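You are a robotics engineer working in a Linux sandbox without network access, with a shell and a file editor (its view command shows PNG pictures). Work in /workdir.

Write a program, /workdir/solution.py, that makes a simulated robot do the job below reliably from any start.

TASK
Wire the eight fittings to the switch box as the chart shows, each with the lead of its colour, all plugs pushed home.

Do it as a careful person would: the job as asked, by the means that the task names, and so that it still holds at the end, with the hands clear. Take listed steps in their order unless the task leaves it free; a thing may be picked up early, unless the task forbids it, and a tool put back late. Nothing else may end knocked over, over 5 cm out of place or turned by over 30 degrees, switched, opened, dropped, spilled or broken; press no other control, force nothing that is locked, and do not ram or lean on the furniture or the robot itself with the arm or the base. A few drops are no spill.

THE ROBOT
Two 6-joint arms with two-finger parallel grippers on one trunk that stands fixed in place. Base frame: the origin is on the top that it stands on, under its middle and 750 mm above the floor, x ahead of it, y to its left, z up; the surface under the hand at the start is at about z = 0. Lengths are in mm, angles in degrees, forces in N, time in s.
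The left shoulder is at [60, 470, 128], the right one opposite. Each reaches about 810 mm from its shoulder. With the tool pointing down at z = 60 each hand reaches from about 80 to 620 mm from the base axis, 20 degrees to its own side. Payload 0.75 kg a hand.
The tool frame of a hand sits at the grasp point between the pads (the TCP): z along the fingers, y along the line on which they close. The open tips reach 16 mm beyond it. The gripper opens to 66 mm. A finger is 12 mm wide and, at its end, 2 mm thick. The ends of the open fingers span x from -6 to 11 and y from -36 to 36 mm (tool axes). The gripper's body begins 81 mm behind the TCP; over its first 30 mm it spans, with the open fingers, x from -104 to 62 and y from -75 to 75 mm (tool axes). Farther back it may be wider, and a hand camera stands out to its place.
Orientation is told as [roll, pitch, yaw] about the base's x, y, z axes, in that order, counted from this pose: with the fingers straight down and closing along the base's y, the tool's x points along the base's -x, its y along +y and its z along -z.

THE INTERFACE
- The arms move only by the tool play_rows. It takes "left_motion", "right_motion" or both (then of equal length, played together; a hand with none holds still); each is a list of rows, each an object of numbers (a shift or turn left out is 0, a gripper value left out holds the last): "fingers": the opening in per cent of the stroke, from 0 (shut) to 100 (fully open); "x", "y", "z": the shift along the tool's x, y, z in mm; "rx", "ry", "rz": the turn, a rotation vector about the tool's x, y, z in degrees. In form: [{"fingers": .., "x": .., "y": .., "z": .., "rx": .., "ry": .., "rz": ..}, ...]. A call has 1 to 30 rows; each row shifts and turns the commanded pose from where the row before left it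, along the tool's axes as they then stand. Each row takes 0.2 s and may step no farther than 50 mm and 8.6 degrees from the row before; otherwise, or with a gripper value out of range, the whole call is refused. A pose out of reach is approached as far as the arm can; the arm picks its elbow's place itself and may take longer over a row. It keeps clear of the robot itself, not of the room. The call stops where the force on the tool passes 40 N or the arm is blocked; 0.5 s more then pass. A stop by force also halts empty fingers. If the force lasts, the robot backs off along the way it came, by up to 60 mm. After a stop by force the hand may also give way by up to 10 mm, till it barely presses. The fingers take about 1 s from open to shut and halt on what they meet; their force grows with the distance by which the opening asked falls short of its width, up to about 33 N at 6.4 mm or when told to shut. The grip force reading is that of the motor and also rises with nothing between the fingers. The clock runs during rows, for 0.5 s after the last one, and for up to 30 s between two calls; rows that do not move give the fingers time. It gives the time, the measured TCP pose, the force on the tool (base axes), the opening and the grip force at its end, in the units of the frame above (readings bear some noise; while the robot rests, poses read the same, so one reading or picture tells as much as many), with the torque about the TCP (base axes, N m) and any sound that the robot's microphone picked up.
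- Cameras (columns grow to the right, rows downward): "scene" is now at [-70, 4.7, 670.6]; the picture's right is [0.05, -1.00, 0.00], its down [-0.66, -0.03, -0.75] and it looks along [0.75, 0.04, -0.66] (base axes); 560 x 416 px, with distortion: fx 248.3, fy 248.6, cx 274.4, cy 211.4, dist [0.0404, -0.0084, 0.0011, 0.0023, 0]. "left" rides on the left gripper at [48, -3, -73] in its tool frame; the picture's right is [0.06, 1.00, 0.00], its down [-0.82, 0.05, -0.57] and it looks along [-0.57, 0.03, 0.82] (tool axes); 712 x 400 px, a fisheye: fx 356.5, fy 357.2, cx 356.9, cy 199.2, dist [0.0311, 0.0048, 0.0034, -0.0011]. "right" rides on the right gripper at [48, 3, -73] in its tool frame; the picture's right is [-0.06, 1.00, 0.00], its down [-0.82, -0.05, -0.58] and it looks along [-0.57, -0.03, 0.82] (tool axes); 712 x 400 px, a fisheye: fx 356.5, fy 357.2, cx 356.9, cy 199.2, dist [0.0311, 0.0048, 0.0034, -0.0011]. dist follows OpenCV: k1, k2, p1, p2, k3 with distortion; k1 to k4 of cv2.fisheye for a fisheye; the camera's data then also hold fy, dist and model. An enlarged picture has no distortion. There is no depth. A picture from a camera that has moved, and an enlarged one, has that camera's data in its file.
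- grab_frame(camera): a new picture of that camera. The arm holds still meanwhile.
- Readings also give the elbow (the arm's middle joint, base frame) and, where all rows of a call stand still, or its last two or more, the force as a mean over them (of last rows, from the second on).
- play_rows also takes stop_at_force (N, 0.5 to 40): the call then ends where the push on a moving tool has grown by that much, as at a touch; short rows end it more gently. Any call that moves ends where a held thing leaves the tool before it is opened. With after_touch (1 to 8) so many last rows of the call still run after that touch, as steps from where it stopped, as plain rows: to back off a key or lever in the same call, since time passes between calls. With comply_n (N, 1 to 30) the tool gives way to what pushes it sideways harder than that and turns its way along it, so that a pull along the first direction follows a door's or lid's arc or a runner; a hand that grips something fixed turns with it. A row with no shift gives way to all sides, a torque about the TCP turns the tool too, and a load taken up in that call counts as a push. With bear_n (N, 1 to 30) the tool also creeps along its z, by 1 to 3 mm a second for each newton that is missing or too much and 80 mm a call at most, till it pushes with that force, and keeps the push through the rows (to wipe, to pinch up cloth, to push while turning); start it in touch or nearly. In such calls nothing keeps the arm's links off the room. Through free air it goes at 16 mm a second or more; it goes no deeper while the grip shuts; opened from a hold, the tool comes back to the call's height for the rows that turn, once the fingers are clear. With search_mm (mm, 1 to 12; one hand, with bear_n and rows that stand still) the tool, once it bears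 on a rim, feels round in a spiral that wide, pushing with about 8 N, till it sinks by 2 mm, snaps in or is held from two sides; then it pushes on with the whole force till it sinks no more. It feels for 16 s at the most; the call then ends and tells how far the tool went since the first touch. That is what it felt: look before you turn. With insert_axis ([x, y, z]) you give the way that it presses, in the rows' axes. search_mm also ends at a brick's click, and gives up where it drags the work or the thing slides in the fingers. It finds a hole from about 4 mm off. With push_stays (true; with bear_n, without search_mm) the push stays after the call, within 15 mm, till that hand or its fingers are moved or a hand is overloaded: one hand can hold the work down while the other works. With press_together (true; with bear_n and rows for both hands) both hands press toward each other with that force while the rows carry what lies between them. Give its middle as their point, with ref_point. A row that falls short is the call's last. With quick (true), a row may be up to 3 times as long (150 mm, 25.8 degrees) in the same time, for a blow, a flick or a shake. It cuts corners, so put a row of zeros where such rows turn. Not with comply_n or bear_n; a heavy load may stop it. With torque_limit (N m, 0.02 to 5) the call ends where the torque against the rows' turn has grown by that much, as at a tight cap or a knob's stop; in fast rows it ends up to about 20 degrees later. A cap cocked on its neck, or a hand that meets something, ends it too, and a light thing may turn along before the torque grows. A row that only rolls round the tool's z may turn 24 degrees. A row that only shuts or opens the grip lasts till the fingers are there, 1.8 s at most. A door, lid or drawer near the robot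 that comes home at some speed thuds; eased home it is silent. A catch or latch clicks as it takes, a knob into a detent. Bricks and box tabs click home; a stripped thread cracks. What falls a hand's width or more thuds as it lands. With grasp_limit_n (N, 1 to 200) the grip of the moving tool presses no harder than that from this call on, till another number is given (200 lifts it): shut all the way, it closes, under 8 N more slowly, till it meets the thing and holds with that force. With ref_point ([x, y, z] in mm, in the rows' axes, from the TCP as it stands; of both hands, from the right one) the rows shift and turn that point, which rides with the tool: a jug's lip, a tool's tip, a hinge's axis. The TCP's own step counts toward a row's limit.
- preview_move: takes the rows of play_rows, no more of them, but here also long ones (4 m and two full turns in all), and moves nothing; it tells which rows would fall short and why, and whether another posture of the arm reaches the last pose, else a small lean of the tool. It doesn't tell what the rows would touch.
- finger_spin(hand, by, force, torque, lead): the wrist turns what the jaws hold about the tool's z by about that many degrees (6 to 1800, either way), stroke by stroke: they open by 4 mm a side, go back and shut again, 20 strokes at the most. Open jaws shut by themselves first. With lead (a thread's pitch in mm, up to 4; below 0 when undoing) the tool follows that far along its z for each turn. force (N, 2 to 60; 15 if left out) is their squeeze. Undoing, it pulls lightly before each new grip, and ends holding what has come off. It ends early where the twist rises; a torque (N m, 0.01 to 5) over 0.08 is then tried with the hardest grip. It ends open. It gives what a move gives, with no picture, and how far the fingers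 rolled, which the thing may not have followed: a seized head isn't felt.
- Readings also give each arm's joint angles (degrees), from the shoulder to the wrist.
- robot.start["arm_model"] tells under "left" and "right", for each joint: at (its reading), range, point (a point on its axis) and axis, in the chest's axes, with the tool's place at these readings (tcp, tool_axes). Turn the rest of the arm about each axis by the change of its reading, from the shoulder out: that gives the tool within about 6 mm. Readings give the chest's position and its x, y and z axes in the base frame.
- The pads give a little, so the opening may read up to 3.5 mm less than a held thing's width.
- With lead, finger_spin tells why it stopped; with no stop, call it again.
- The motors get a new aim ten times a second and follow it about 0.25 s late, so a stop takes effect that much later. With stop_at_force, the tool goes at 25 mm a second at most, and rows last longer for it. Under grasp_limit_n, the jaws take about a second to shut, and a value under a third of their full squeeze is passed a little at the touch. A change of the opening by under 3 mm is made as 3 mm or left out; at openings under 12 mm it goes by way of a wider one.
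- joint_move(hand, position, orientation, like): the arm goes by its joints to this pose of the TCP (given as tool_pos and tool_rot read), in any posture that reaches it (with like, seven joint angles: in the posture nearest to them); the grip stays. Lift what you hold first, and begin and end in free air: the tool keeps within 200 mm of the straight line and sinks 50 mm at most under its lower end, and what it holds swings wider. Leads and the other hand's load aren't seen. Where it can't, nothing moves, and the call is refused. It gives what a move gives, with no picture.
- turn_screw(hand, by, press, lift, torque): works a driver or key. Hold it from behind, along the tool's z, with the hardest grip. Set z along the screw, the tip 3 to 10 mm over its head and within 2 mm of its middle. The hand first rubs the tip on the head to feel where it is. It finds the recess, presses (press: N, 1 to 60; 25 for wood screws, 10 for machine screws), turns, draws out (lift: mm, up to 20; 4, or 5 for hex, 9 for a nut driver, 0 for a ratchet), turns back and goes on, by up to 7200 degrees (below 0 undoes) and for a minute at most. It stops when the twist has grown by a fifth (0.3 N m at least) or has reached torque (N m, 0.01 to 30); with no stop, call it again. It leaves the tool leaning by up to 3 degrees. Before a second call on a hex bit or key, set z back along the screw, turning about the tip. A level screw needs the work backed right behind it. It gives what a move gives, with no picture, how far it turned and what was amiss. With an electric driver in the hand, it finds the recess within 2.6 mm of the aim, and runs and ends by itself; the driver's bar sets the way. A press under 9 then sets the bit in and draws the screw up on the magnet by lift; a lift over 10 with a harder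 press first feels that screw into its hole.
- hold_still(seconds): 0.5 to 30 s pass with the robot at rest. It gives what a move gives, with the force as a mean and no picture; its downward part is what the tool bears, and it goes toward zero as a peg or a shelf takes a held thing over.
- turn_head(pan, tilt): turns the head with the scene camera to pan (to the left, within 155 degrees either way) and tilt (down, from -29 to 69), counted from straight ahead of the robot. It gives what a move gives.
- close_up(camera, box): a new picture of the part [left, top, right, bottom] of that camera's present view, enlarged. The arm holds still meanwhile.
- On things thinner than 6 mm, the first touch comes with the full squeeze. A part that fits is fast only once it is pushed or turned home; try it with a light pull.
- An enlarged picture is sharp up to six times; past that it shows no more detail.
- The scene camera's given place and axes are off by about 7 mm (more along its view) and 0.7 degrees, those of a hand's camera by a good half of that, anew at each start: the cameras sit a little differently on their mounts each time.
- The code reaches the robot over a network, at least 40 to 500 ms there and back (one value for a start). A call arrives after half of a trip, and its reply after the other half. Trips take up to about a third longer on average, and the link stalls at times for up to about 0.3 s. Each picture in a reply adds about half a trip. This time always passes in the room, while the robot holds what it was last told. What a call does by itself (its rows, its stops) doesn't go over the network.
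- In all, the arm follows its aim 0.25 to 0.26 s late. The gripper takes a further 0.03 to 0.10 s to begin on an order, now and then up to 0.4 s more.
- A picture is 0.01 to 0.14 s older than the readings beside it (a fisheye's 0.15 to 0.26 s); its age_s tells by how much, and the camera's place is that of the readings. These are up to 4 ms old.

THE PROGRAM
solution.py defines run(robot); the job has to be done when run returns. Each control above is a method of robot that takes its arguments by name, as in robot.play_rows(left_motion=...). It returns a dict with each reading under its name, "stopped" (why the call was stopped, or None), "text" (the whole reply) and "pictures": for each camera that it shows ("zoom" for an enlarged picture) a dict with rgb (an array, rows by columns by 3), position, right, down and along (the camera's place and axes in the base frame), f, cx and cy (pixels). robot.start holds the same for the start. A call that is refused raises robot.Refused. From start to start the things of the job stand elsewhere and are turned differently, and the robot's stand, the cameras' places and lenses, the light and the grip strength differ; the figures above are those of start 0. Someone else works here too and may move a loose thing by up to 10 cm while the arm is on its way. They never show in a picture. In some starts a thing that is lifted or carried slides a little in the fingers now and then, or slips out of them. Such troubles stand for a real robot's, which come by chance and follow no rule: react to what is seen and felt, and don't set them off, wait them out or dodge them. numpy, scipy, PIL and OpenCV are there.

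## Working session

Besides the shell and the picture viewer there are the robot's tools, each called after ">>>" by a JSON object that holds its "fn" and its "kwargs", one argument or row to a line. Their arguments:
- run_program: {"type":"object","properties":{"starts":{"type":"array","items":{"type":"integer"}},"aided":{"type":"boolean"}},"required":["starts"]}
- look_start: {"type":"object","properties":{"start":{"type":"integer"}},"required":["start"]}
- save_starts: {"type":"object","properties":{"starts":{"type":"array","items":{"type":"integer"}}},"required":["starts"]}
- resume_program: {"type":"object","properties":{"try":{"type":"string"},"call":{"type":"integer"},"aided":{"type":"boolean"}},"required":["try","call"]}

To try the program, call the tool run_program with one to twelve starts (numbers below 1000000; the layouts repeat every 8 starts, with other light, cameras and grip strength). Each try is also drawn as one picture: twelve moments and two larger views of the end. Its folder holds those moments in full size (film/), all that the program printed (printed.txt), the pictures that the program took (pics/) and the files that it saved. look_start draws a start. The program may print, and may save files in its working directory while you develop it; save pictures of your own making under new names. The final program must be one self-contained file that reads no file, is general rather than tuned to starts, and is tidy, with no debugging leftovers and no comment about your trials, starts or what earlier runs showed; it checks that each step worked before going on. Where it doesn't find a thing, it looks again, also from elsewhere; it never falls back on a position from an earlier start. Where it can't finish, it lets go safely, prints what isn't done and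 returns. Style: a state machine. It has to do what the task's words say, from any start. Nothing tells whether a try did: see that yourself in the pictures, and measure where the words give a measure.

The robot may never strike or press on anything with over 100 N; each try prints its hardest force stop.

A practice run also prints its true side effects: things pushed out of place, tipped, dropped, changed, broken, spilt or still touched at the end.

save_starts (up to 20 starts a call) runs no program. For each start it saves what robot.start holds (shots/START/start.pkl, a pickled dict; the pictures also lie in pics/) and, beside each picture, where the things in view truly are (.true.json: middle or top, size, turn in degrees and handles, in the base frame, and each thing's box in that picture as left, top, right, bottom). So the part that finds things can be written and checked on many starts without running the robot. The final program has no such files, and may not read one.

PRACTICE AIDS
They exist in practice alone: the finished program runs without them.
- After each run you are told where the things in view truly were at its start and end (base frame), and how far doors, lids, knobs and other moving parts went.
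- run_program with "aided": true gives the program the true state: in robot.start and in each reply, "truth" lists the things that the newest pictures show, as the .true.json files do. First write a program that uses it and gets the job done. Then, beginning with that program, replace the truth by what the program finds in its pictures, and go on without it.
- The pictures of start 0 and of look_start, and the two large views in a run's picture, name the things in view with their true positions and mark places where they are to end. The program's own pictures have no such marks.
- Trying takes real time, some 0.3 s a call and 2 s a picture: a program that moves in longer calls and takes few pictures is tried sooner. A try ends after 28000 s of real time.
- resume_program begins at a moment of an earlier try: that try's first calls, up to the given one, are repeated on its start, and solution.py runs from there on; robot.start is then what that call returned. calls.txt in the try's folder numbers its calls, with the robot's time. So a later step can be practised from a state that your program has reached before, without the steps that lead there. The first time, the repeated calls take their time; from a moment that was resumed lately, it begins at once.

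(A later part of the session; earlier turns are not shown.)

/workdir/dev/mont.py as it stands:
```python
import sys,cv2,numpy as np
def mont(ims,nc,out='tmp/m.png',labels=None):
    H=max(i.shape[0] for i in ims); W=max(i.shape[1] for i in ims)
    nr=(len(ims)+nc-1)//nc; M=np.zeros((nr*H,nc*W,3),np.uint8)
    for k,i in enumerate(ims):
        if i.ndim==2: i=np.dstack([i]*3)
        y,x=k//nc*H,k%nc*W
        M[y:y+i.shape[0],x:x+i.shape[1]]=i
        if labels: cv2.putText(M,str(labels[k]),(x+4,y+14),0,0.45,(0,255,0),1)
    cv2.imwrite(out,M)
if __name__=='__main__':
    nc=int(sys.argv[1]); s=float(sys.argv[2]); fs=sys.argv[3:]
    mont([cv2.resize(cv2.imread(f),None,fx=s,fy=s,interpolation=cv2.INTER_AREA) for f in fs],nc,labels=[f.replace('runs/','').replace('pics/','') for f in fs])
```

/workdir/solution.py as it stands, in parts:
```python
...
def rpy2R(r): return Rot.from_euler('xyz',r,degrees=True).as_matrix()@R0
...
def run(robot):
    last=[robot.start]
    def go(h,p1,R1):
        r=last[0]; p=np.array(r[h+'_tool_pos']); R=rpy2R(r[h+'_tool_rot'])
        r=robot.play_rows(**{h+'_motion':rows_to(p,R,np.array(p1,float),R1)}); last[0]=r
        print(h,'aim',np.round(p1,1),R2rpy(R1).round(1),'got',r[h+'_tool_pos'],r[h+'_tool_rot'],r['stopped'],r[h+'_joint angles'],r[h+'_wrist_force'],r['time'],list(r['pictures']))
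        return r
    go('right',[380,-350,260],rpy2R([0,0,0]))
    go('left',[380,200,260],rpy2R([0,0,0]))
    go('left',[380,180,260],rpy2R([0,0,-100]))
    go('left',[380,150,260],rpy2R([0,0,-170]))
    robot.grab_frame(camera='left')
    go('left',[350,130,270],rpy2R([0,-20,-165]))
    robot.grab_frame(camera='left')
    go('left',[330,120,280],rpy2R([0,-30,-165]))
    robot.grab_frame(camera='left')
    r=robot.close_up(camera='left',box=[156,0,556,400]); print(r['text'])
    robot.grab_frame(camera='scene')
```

View /workdir/tmp/m.png

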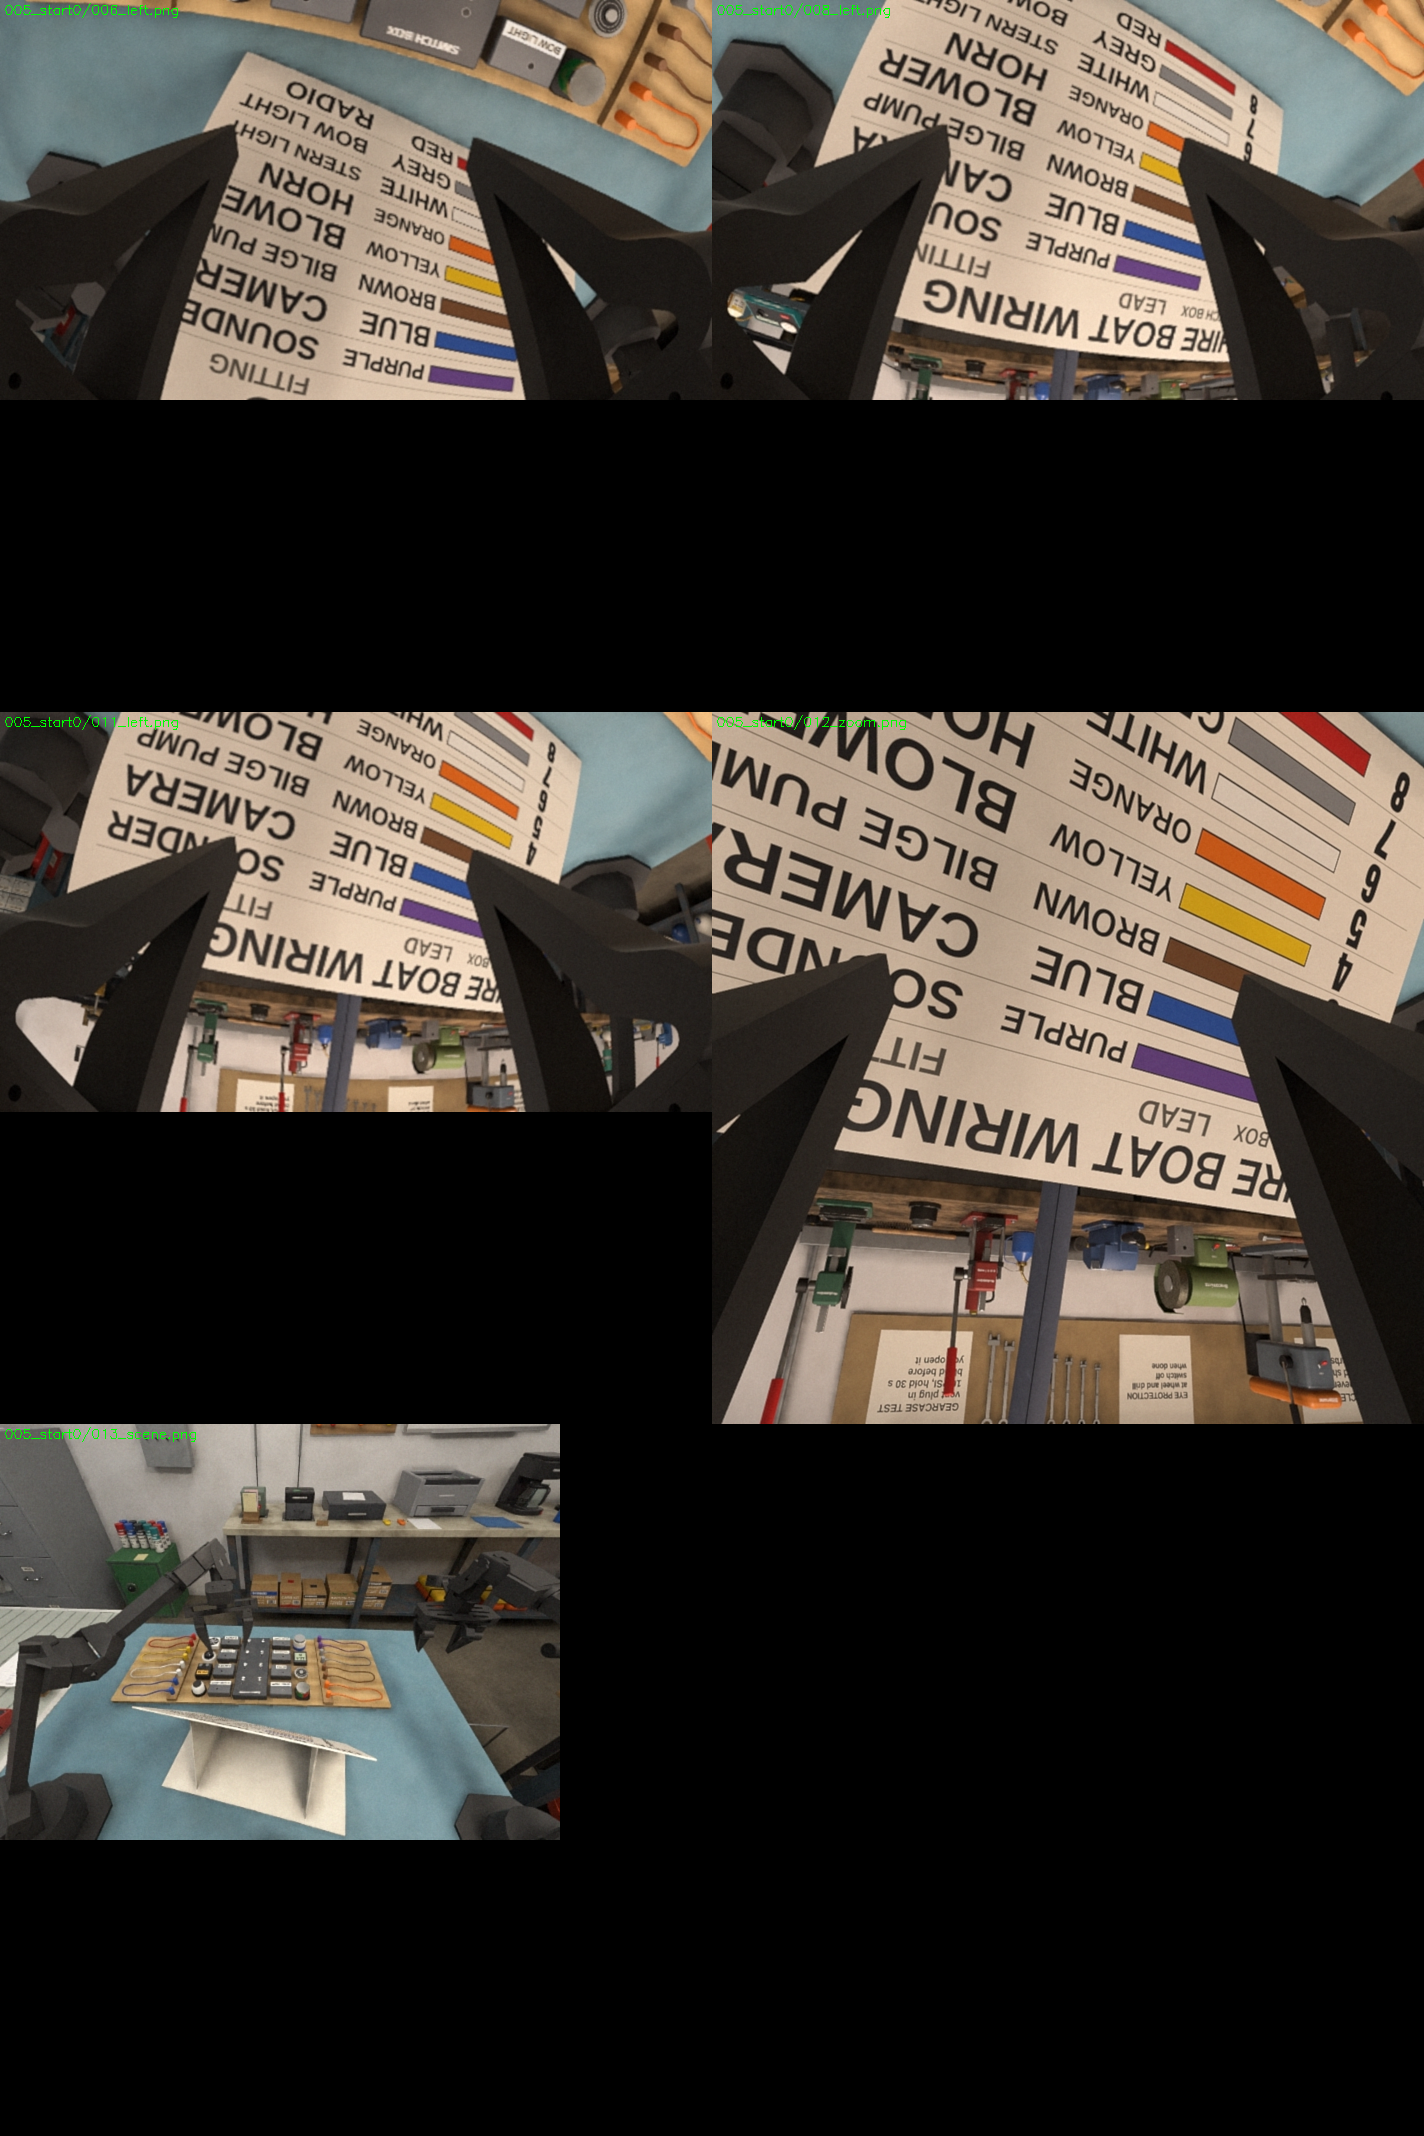

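```bash
cd /workdir; python3 - <<'EOF'
s=open('solution.py').read()
i=s.index("    go('right',[380")
s=s[:i]+'''    go('right',[380,-350,260],rpy2R([0,0,0]))
    go('left',[380,200,260],rpy2R([0,0,0]))
    go('left',[380,180,260],rpy2R([0,0,-100]))
    go('left',[380,150,260],rpy2R([0,0,-170]))
    go('left',[380,110,250],rpy2R([0,-12,-165]))
    robot.grab_frame(camera='left')
    go('left',[330,120,280],rpy2R([0,-30,-165]))
    robot.grab_frame(camera='left')
    robot.grab_frame(camera='scene')
'''
s=s.replace("        print(h,'aim'","        0 and print(h,'aim'")
open('solution.py','w').write(s)
EOF
```

```text
(no output)
```

>>> {"fn": "run_program", "kwargs": {
  "starts": [1,2,3,4,5,6,7,8]
}}

```text
start 1: the program ran to its end; ended at 13 s after 9 calls; force stops 1, the hardest at 44 N; side effects: none; picture: runs/006_start1/film.png
truly, at the start (base frame, mm): grey lead middle [495.0, -306.0, 21.0]; grey plug middle [512.0, -217.0, 31.0], turned -90.0 degrees; grey plug middle [478.0, -217.0, 31.0], turned -90.0 degrees; orange lead middle [355.0, -306.0, 21.0]; orange plug middle [372.0, -217.0, 31.0], turned -90.0 degrees; orange plug middle [338.0, -217.0, 31.0], turned -90.0 degrees; purple lead middle [565.0, -306.0, 21.0]; purple plug middle [582.0, -217.0, 31.0], turned -90.0 degrees; purple plug middle [548.0, -217.0, 31.0], turned -90.0 degrees; brown lead middle [425.0, -306.0, 21.0]; brown plug middle [442.0, -217.0, 31.0], turned -90.0 degrees; brown plug middle [408.0, -217.0, 31.0], turned -90.0 degrees; white lead middle [425.0, 356.0, 21.0]; white plug middle [443.0, 267.0, 31.0], turned 90.0 degrees; white plug middle [407.0, 267.0, 31.0], turned 90.0 degrees; red lead middle [565.0, 356.0, 21.0]
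truly, at the end (base frame, mm): grey lead middle [495.0, -306.0, 21.0]; grey plug middle [512.0, -217.0, 31.0], turned -90.0 degrees; grey plug middle [478.0, -217.0, 31.0], turned -90.0 degrees; orange lead middle [355.0, -306.0, 21.0]; orange plug middle [372.0, -217.0, 31.0], turned -90.0 degrees; orange plug middle [338.0, -217.0, 31.0], turned -90.0 degrees; purple lead middle [565.0, -306.0, 21.0]; purple plug middle [582.0, -217.0, 31.0], turned -90.0 degrees; purple plug middle [548.0, -217.0, 31.0], turned -90.0 degrees; brown lead middle [425.0, -306.0, 21.0]; brown plug middle [442.0, -217.0, 31.0], turned -90.0 degrees; brown plug middle [408.0, -217.0, 31.0], turned -90.0 degrees; white lead middle [425.0, 356.0, 21.0]; white plug middle [443.0, 267.0, 31.0], turned 90.0 degrees; white plug middle [407.0, 267.0, 31.0], turned 90.0 degrees; red lead middle [565.0, 356.0, 21.0]

start 2: the program ran to its end; ended at 11 s after 9 calls; force stops 0; side effects: none; picture: runs/006_start2/film.png
truly, at the start (base frame, mm): grey lead middle [516.0, -280.0, 21.0]; grey plug middle [529.0, -190.0, 31.0], turned -87.0 degrees; grey plug middle [494.0, -192.0, 31.0], turned -87.0 degrees; orange lead middle [376.0, -286.0, 21.0]; orange plug middle [389.0, -196.0, 31.0], turned -87.0 degrees; orange plug middle [354.0, -198.0, 31.0], turned -87.0 degrees; purple lead middle [586.0, -277.0, 21.0]; purple plug middle [599.0, -187.0, 31.0], turned -87.0 degrees; purple plug middle [564.0, -188.0, 31.0], turned -87.0 degrees; brown lead middle [446.0, -283.0, 21.0]; brown plug middle [459.0, -193.0, 31.0], turned -87.0 degrees; brown plug middle [424.0, -195.0, 31.0], turned -87.0 degrees; white lead middle [415.0, 378.0, 21.0]; white plug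 middle [437.0, 289.0, 31.0], turned 93.0 degrees; white plug middle [402.0, 288.0, 31.0], turned 93.0 degrees; red lead middle [555.0, 385.0, 21.0]
truly, at the end (base frame, mm): grey lead middle [516.0, -280.0, 21.0]; grey plug middle [529.0, -190.0, 31.0], turned -87.0 degrees; grey plug middle [494.0, -192.0, 31.0], turned -87.0 degrees; orange lead middle [376.0, -286.0, 21.0]; orange plug middle [389.0, -196.0, 31.0], turned -87.0 degrees; orange plug middle [354.0, -198.0, 31.0], turned -87.0 degrees; purple lead middle [586.0, -277.0, 21.0]; purple plug middle [599.0, -187.0, 31.0], turned -87.0 degrees; purple plug middle [564.0, -188.0, 31.0], turned -87.0 degrees; brown lead middle [446.0, -283.0, 21.0]; brown plug middle [459.0, -193.0, 31.0], turned -87.0 degrees; brown plug middle [424.0, -195.0, 31.0], turned -87.0 degrees; white lead middle [415.0, 378.0, 21.0]; white plug middle [437.0, 289.0, 31.0], turned 93.0 degrees; white plug middle [402.0, 288.0, 31.0], turned 93.0 degrees; red lead middle [555.0, 385.0, 21.0]

start 3: the program ran to its end; ended at 13 s after 9 calls; force stops 0; side effects: none; picture: runs/006_start3/film.png
truly, at the start (base frame, mm): grey lead middle [503.0, -299.0, 21.0]; grey plug middle [519.0, -209.0, 31.0], turned -89.0 degrees; grey plug middle [484.0, -210.0, 31.0], turned -89.0 degrees; orange lead middle [363.0, -301.0, 21.0]; orange plug middle [379.0, -212.0, 31.0], turned -89.0 degrees; orange plug middle [344.0, -212.0, 31.0], turned -89.0 degrees; purple lead middle [573.0, -298.0, 21.0]; purple plug middle [589.0, -208.0, 31.0], turned -89.0 degrees; purple plug middle [554.0, -209.0, 31.0], turned -89.0 degrees; brown lead middle [433.0, -300.0, 21.0]; brown plug middle [449.0, -211.0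, 31.0], turned -89.0 degrees; brown plug middle [414.0, -211.0, 31.0], turned -89.0 degrees; white lead middle [421.0, 362.0, 21.0]; white plug middle [440.0, 272.0, 31.0], turned 91.0 degrees; white plug middle [405.0, 272.0, 31.0], turned 91.0 degrees; red lead middle [561.0, 364.0, 21.0]
truly, at the end (base frame, mm): grey lead middle [503.0, -299.0, 21.0]; grey plug middle [519.0, -209.0, 31.0], turned -89.0 degrees; grey plug middle [484.0, -210.0, 31.0], turned -89.0 degrees; orange lead middle [363.0, -301.0, 21.0]; orange plug middle [379.0, -212.0, 31.0], turned -89.0 degrees; orange plug middle [344.0, -212.0, 31.0], turned -89.0 degrees; purple lead middle [573.0, -298.0, 21.0]; purple plug middle [589.0, -208.0, 31.0], turned -89.0 degrees; purple plug middle [554.0, -209.0, 31.0], turned -89.0 degrees; brown lead middle [433.0, -300.0, 21.0]; brown plug middle [449.0, -211.0, 31.0], turned -89.0 degrees; brown plug middle [414.0, -211.0, 31.0], turned -89.0 degrees; white lead middle [421.0, 362.0, 21.0]; white plug middle [440.0, 272.0, 31.0], turned 91.0 degrees; white plug middle [405.0, 272.0, 31.0], turned 91.0 degrees; red lead middle [561.0, 364.0, 21.0]

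start 4: the program ran to its end; ended at 13 s after 9 calls; force stops 0; side effects: none; picture: runs/006_start4/film.png
truly, at the start (base frame, mm): grey lead middle [495.0, -306.0, 21.0]; grey plug middle [512.0, -217.0, 31.0], turned -90.0 degrees; grey plug middle [478.0, -217.0, 31.0], turned -90.0 degrees; orange lead middle [355.0, -306.0, 21.0]; orange plug middle [372.0, -217.0, 31.0], turned -90.0 degrees; orange plug middle [338.0, -217.0, 31.0], turned -90.0 degrees; purple lead middle [565.0, -306.0, 21.0]; purple plug middle [582.0, -217.0, 31.0], turned -90.0 degrees; purple plug middle [548.0, -217.0, 31.0], turned -90.0 degrees; brown lead middle [425.0, -306.0, 21.0]; brown plug middle [442.0, -217.0, 31.0], turned -90.0 degrees; brown plug middle [408.0, -217.0, 31.0], turned -90.0 degrees; white lead middle [425.0, 356.0, 21.0]; white plug middle [443.0, 267.0, 31.0], turned 90.0 degrees; white plug middle [407.0, 267.0, 31.0], turned 90.0 degrees; red lead middle [565.0, 356.0, 21.0]
truly, at the end (base frame, mm): grey lead middle [495.0, -306.0, 21.0]; grey plug middle [512.0, -217.0, 31.0], turned -90.0 degrees; grey plug middle [478.0, -217.0, 31.0], turned -90.0 degrees; orange lead middle [355.0, -306.0, 21.0]; orange plug middle [372.0, -217.0, 31.0], turned -90.0 degrees; orange plug middle [338.0, -217.0, 31.0], turned -90.0 degrees; purple lead middle [565.0, -306.0, 21.0]; purple plug middle [582.0, -217.0, 31.0], turned -90.0 degrees; purple plug middle [548.0, -217.0, 31.0], turned -90.0 degrees; brown lead middle [425.0, -306.0, 21.0]; brown plug middle [442.0, -217.0, 31.0], turned -90.0 degrees; brown plug middle [408.0, -217.0, 31.0], turned -90.0 degrees; white lead middle [425.0, 356.0, 21.0]; white plug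 middle [443.0, 267.0, 31.0], turned 90.0 degrees; white plug middle [407.0, 267.0, 31.0], turned 90.0 degrees; red lead middle [565.0, 356.0, 21.0]

start 5: the program ran to its end; ended at 14 s after 9 calls; force stops 0; side effects: none; picture: runs/006_start5/film.png
truly, at the start (base frame, mm): grey lead middle [495.0, -306.0, 21.0]; grey plug middle [512.0, -217.0, 31.0], turned -90.0 degrees; grey plug middle [478.0, -217.0, 31.0], turned -90.0 degrees; orange lead middle [355.0, -306.0, 21.0]; orange plug middle [372.0, -217.0, 31.0], turned -90.0 degrees; orange plug middle [338.0, -217.0, 31.0], turned -90.0 degrees; purple lead middle [565.0, -306.0, 21.0]; purple plug middle [582.0, -217.0, 31.0], turned -90.0 degrees; purple plug middle [548.0, -217.0, 31.0], turned -90.0 degrees; brown lead middle [425.0, -306.0, 21.0]; brown plug middle [442.0, -217.0, 31.0], turned -90.0 degrees; brown plug middle [408.0, -217.0, 31.0], turned -90.0 degrees; white lead middle [425.0, 356.0, 21.0]; white plug middle [443.0, 267.0, 31.0], turned 90.0 degrees; white plug middle [407.0, 267.0, 31.0], turned 90.0 degrees; red lead middle [565.0, 356.0, 21.0]
truly, at the end (base frame, mm): grey lead middle [495.0, -306.0, 21.0]; grey plug middle [512.0, -217.0, 31.0], turned -90.0 degrees; grey plug middle [478.0, -217.0, 31.0], turned -90.0 degrees; orange lead middle [355.0, -306.0, 21.0]; orange plug middle [372.0, -217.0, 31.0], turned -90.0 degrees; orange plug middle [338.0, -217.0, 31.0], turned -90.0 degrees; purple lead middle [565.0, -306.0, 21.0]; purple plug middle [582.0, -217.0, 31.0], turned -90.0 degrees; purple plug middle [548.0, -217.0, 31.0], turned -90.0 degrees; brown lead middle [425.0, -306.0, 21.0]; brown plug middle [442.0, -217.0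, 31.0], turned -90.0 degrees; brown plug middle [408.0, -217.0, 31.0], turned -90.0 degrees; white lead middle [425.0, 356.0, 21.0]; white plug middle [443.0, 267.0, 31.0], turned 90.0 degrees; white plug middle [407.0, 267.0, 31.0], turned 90.0 degrees; red lead middle [565.0, 356.0, 21.0]

start 6: the program ran to its end; ended at 14 s after 9 calls; force stops 0; side effects: none; picture: runs/006_start6/film.png
truly, at the start (base frame, mm): grey lead middle [507.0, -321.0, 21.0]; grey plug middle [523.0, -231.0, 31.0], turned -89.0 degrees; grey plug middle [488.0, -232.0, 31.0], turned -89.0 degrees; orange lead middle [367.0, -323.0, 21.0]; orange plug middle [383.0, -233.0, 31.0], turned -89.0 degrees; orange plug middle [348.0, -234.0, 31.0], turned -89.0 degrees; purple lead middle [577.0, -319.0, 21.0]; purple plug middle [593.0, -230.0, 31.0], turned -89.0 degrees; purple plug middle [558.0, -230.0, 31.0], turned -89.0 degrees; brown lead middle [437.0, -321.0, 21.0]; brown plug middle [453.0, -232.0, 31.0], turned -89.0 degrees; brown plug middle [418.0, -233.0, 31.0], turned -89.0 degrees; white lead middle [425.0, 340.0, 21.0]; white plug middle [444.0, 251.0, 31.0], turned 91.0 degrees; white plug middle [409.0, 250.0, 31.0], turned 91.0 degrees; red lead middle [566.0, 343.0, 21.0]
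truly, at the end (base frame, mm): grey lead middle [507.0, -321.0, 21.0]; grey plug middle [523.0, -231.0, 31.0], turned -89.0 degrees; grey plug middle [488.0, -232.0, 31.0], turned -89.0 degrees; orange lead middle [367.0, -323.0, 21.0]; orange plug middle [383.0, -233.0, 31.0], turned -89.0 degrees; orange plug middle [348.0, -234.0, 31.0], turned -89.0 degrees; purple lead middle [577.0, -319.0, 21.0]; purple plug middle [593.0, -230.0, 31.0], turned -89.0 degrees; purple plug middle [558.0, -230.0, 31.0], turned -89.0 degrees; brown lead middle [437.0, -321.0, 21.0]; brown plug middle [453.0, -232.0, 31.0], turned -89.0 degrees; brown plug middle [418.0, -233.0, 31.0], turned -89.0 degrees; white lead middle [425.0, 340.0, 21.0]; white plug middle [444.0, 251.0, 31.0], turned 91.0 degrees; white plug middle [409.0, 250.0, 31.0], turned 91.0 degrees; red lead middle [566.0, 343.0, 21.0]

start 7: the program ran to its end; ended at 13 s after 9 calls; force stops 0; side effects: none; picture: runs/006_start7/film.png
truly, at the start (base frame, mm): grey lead middle [508.0, -281.0, 21.0]; grey plug middle [523.0, -191.0, 31.0], turned -89.0 degrees; grey plug middle [488.0, -192.0, 31.0], turned -89.0 degrees; orange lead middle [368.0, -283.0, 21.0]; orange plug middle [383.0, -194.0, 31.0], turned -89.0 degrees; orange plug middle [348.0, -195.0, 31.0], turned -89.0 degrees; purple lead middle [578.0, -280.0, 21.0]; purple plug middle [593.0, -190.0, 31.0], turned -89.0 degrees; purple plug middle [558.0, -191.0, 31.0], turned -89.0 degrees; brown lead middle [438.0, -282.0, 21.0]; brown plug middle [453.0, -193.0, 31.0], turned -89.0 degrees; brown plug middle [418.0, -193.0, 31.0], turned -89.0 degrees; white lead middle [425.0, 380.0, 21.0]; white plug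 middle [445.0, 290.0, 31.0], turned 91.0 degrees; white plug middle [410.0, 290.0, 31.0], turned 91.0 degrees; red lead middle [566.0, 382.0, 21.0]
truly, at the end (base frame, mm): grey lead middle [508.0, -281.0, 21.0]; grey plug middle [523.0, -191.0, 31.0], turned -89.0 degrees; grey plug middle [488.0, -192.0, 31.0], turned -89.0 degrees; orange lead middle [368.0, -283.0, 21.0]; orange plug middle [383.0, -194.0, 31.0], turned -89.0 degrees; orange plug middle [348.0, -195.0, 31.0], turned -89.0 degrees; purple lead middle [578.0, -280.0, 21.0]; purple plug middle [593.0, -190.0, 31.0], turned -89.0 degrees; purple plug middle [558.0, -191.0, 31.0], turned -89.0 degrees; brown lead middle [438.0, -282.0, 21.0]; brown plug middle [453.0, -193.0, 31.0], turned -89.0 degrees; brown plug middle [418.0, -193.0, 31.0], turned -89.0 degrees; white lead middle [425.0, 380.0, 21.0]; white plug middle [445.0, 290.0, 31.0], turned 91.0 degrees; white plug middle [410.0, 290.0, 31.0], turned 91.0 degrees; red lead middle [566.0, 382.0, 21.0]

start 8: the program ran to its end; ended at 15 s after 9 calls; force stops 0; side effects: none; picture: runs/006_start8/film.png
truly, at the start (base frame, mm): grey lead middle [551.0, -233.0, 21.0]; grey plug middle [567.0, -143.0, 31.0], turned -89.0 degrees; grey plug middle [532.0, -144.0, 31.0], turned -89.0 degrees; orange lead middle [412.0, -235.0, 21.0]; orange plug middle [427.0, -146.0, 31.0], turned -89.0 degrees; orange plug middle [392.0, -146.0, 31.0], turned -89.0 degrees; purple lead middle [621.0, -232.0, 21.0]; purple plug middle [637.0, -142.0, 31.0], turned -89.0 degrees; purple plug middle [602.0, -143.0, 31.0], turned -89.0 degrees; brown lead middle [481.0, -234.0, 21.0]; brown plug middle [497.0, -144.0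, 31.0], turned -89.0 degrees; brown plug middle [462.0, -145.0, 31.0], turned -89.0 degrees; white lead middle [470.0, 428.0, 21.0]; white plug middle [489.0, 339.0, 31.0], turned 91.0 degrees; white plug middle [454.0, 338.0, 31.0], turned 91.0 degrees; red lead middle [610.0, 430.0, 21.0]
truly, at the end (base frame, mm): grey lead middle [551.0, -233.0, 21.0]; grey plug middle [567.0, -143.0, 31.0], turned -89.0 degrees; grey plug middle [532.0, -144.0, 31.0], turned -89.0 degrees; orange lead middle [412.0, -235.0, 21.0]; orange plug middle [427.0, -146.0, 31.0], turned -89.0 degrees; orange plug middle [392.0, -146.0, 31.0], turned -89.0 degrees; purple lead middle [621.0, -232.0, 21.0]; purple plug middle [637.0, -142.0, 31.0], turned -89.0 degrees; purple plug middle [602.0, -143.0, 31.0], turned -89.0 degrees; brown lead middle [481.0, -234.0, 21.0]; brown plug middle [497.0, -144.0, 31.0], turned -89.0 degrees; brown plug middle [462.0, -145.0, 31.0], turned -89.0 degrees; white lead middle [470.0, 428.0, 21.0]; white plug middle [489.0, 339.0, 31.0], turned 91.0 degrees; white plug middle [454.0, 338.0, 31.0], turned 91.0 degrees; red lead middle [610.0, 430.0, 21.0]
```

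```bash
cd /workdir; python3 dev/mont.py 4 0.68 $(ls runs/006_start*/pics/*left.png | grep -v /000_); cat runs/006_start1/calls.txt
```

```text
1 1.8 s play_rows
2 3.2 s play_rows
3 6.6 s play_rows
4 9.2 s play_rows
5 10.4 s play_rows
6 10.7 s grab_frame
7 12.2 s play_rows
8 12.5 s grab_frame
9 12.9 s grab_frame
```

View /workdir/tmp/m.png

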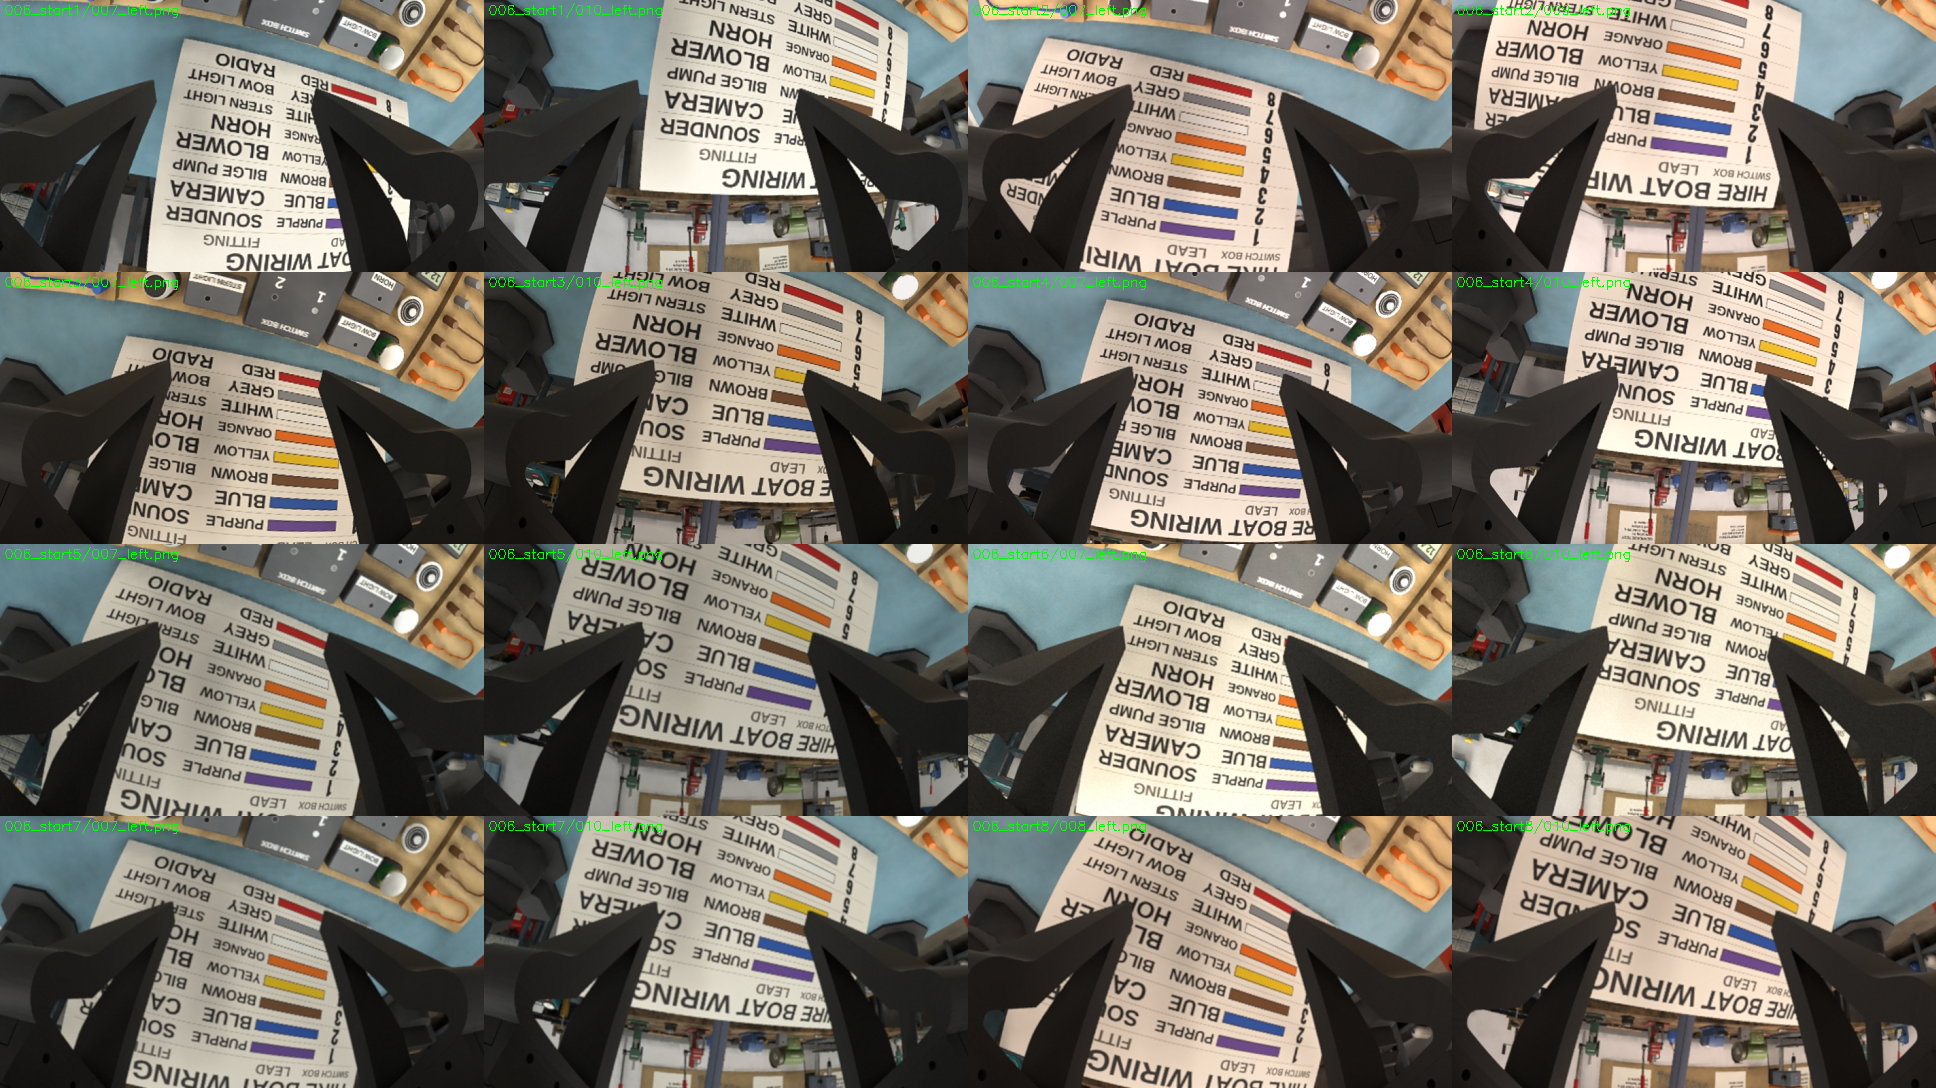

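View /workdir/runs/006_start1/film.png

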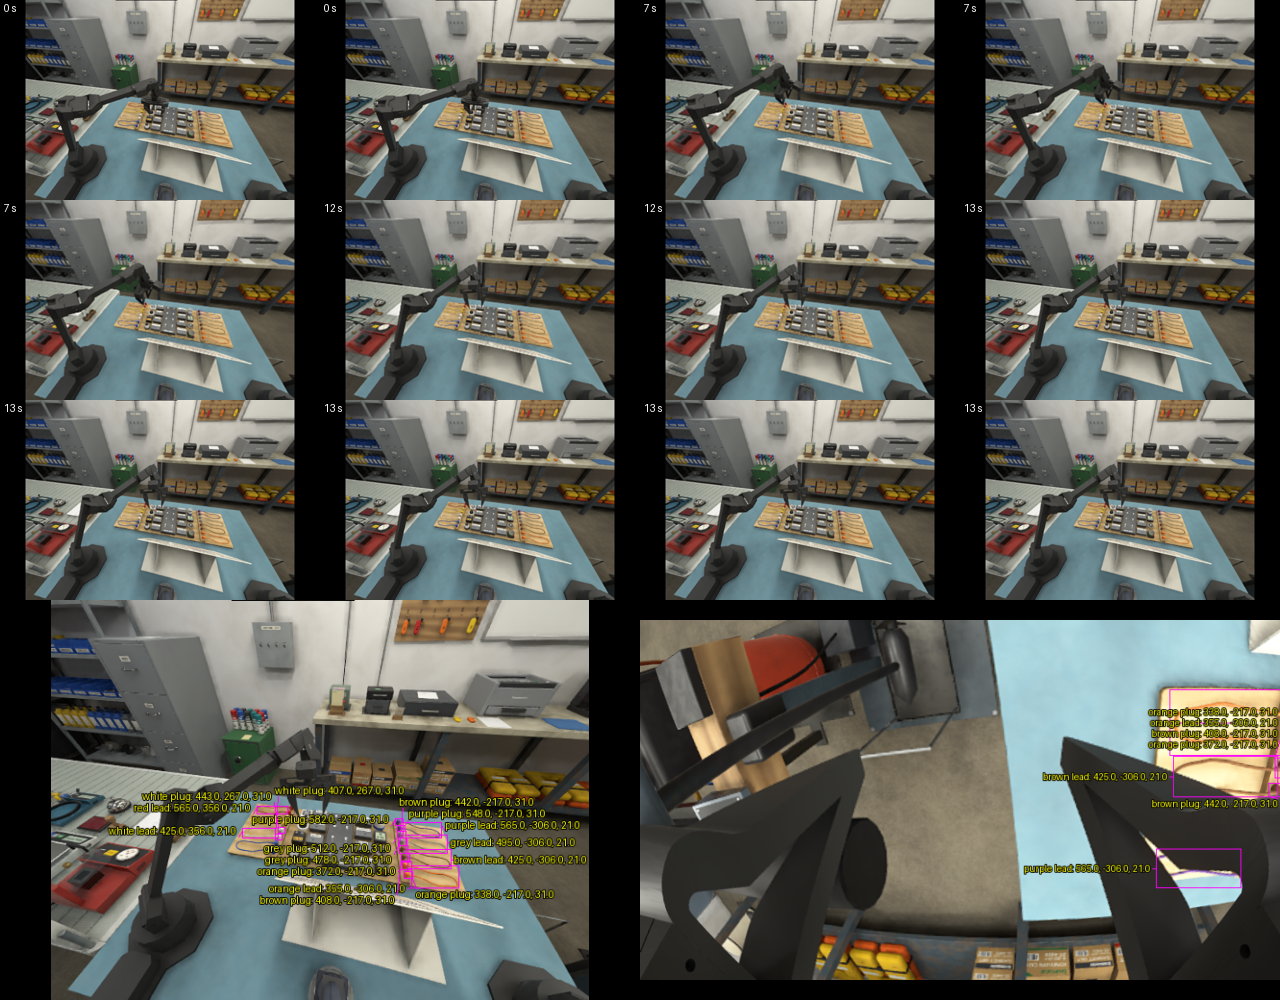

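>>> {"fn": "save_starts", "kwargs": {
  "starts": [16,17,18,19,20,21,22,23,24,25,26,27,28,29,30,31,32,33,34,35]
}}

```text
shots/16: start.pkl, pics/000_scene.true.json, pics/000_right.true.json, pics/000_left.true.json
shots/17: start.pkl, pics/000_scene.true.json, pics/000_right.true.json, pics/000_left.true.json
shots/18: start.pkl, pics/000_scene.true.json, pics/000_right.true.json, pics/000_left.true.json
shots/19: start.pkl, pics/000_scene.true.json, pics/000_right.true.json, pics/000_left.true.json
shots/20: start.pkl, pics/000_scene.true.json, pics/000_right.true.json, pics/000_left.true.json
shots/21: start.pkl, pics/000_scene.true.json, pics/000_right.true.json, pics/000_left.true.json
shots/22: start.pkl, pics/000_scene.true.json, pics/000_right.true.json, pics/000_left.true.json
shots/23: start.pkl, pics/000_scene.true.json, pics/000_right.true.json, pics/000_left.true.json
shots/24: start.pkl, pics/000_scene.true.json, pics/000_right.true.json, pics/000_left.true.json
shots/25: start.pkl, pics/000_scene.true.json, pics/000_right.true.json, pics/000_left.true.json
shots/26: start.pkl, pics/000_scene.true.json, pics/000_right.true.json, pics/000_left.true.json
shots/27: start.pkl, pics/000_scene.true.json, pics/000_right.true.json, pics/000_left.true.json
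shots/28: start.pkl, pics/000_scene.true.json, pics/000_right.true.json, pics/000_left.true.json
shots/29: start.pkl, pics/000_scene.true.json, pics/000_right.true.json, pics/000_left.true.json
shots/30: start.pkl, pics/000_scene.true.json, pics/000_right.true.json, pics/000_left.true.json
shots/31: start.pkl, pics/000_scene.true.json, pics/000_right.true.json, pics/000_left.true.json
shots/32: start.pkl, pics/000_scene.true.json, pics/000_right.true.json, pics/000_left.true.json
shots/33: start.pkl, pics/000_scene.true.json, pics/000_right.true.json, pics/000_left.true.json
shots/34: start.pkl, pics/000_scene.true.json, pics/000_right.true.json, pics/000_left.true.json
shots/35: start.pkl, pics/000_scene.true.json, pics/000_right.true.json, pics/000_left.true.json
```

>>> {"fn": "save_starts", "kwargs": {
  "starts": [36,37,38,39,40,41,42,43,44,45,46,47,48,49,50,51,52,53,54,55]
}}

```text
shots/36: start.pkl, pics/000_scene.true.json, pics/000_right.true.json, pics/000_left.true.json
shots/37: start.pkl, pics/000_scene.true.json, pics/000_right.true.json, pics/000_left.true.json
shots/38: start.pkl, pics/000_scene.true.json, pics/000_right.true.json, pics/000_left.true.json
shots/39: start.pkl, pics/000_scene.true.json, pics/000_right.true.json, pics/000_left.true.json
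shots/40: start.pkl, pics/000_scene.true.json, pics/000_right.true.json, pics/000_left.true.json
shots/41: start.pkl, pics/000_scene.true.json, pics/000_right.true.json, pics/000_left.true.json
shots/42: start.pkl, pics/000_scene.true.json, pics/000_right.true.json, pics/000_left.true.json
shots/43: start.pkl, pics/000_scene.true.json, pics/000_right.true.json, pics/000_left.true.json
shots/44: start.pkl, pics/000_scene.true.json, pics/000_right.true.json, pics/000_left.true.json
shots/45: start.pkl, pics/000_scene.true.json, pics/000_right.true.json, pics/000_left.true.json
shots/46: start.pkl, pics/000_scene.true.json, pics/000_right.true.json, pics/000_left.true.json
shots/47: start.pkl, pics/000_scene.true.json, pics/000_right.true.json, pics/000_left.true.json
shots/48: start.pkl, pics/000_scene.true.json, pics/000_right.true.json, pics/000_left.true.json
shots/49: start.pkl, pics/000_scene.true.json, pics/000_right.true.json, pics/000_left.true.json
shots/50: start.pkl, pics/000_scene.true.json, pics/000_right.true.json, pics/000_left.true.json
shots/51: start.pkl, pics/000_scene.true.json, pics/000_right.true.json, pics/000_left.true.json
shots/52: start.pkl, pics/000_scene.true.json, pics/000_right.true.json, pics/000_left.true.json
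shots/53: start.pkl, pics/000_scene.true.json, pics/000_right.true.json, pics/000_left.true.json
shots/54: start.pkl, pics/000_scene.true.json, pics/000_right.true.json, pics/000_left.true.json
shots/55: start.pkl, pics/000_scene.true.json, pics/000_right.true.json, pics/000_left.true.json
```

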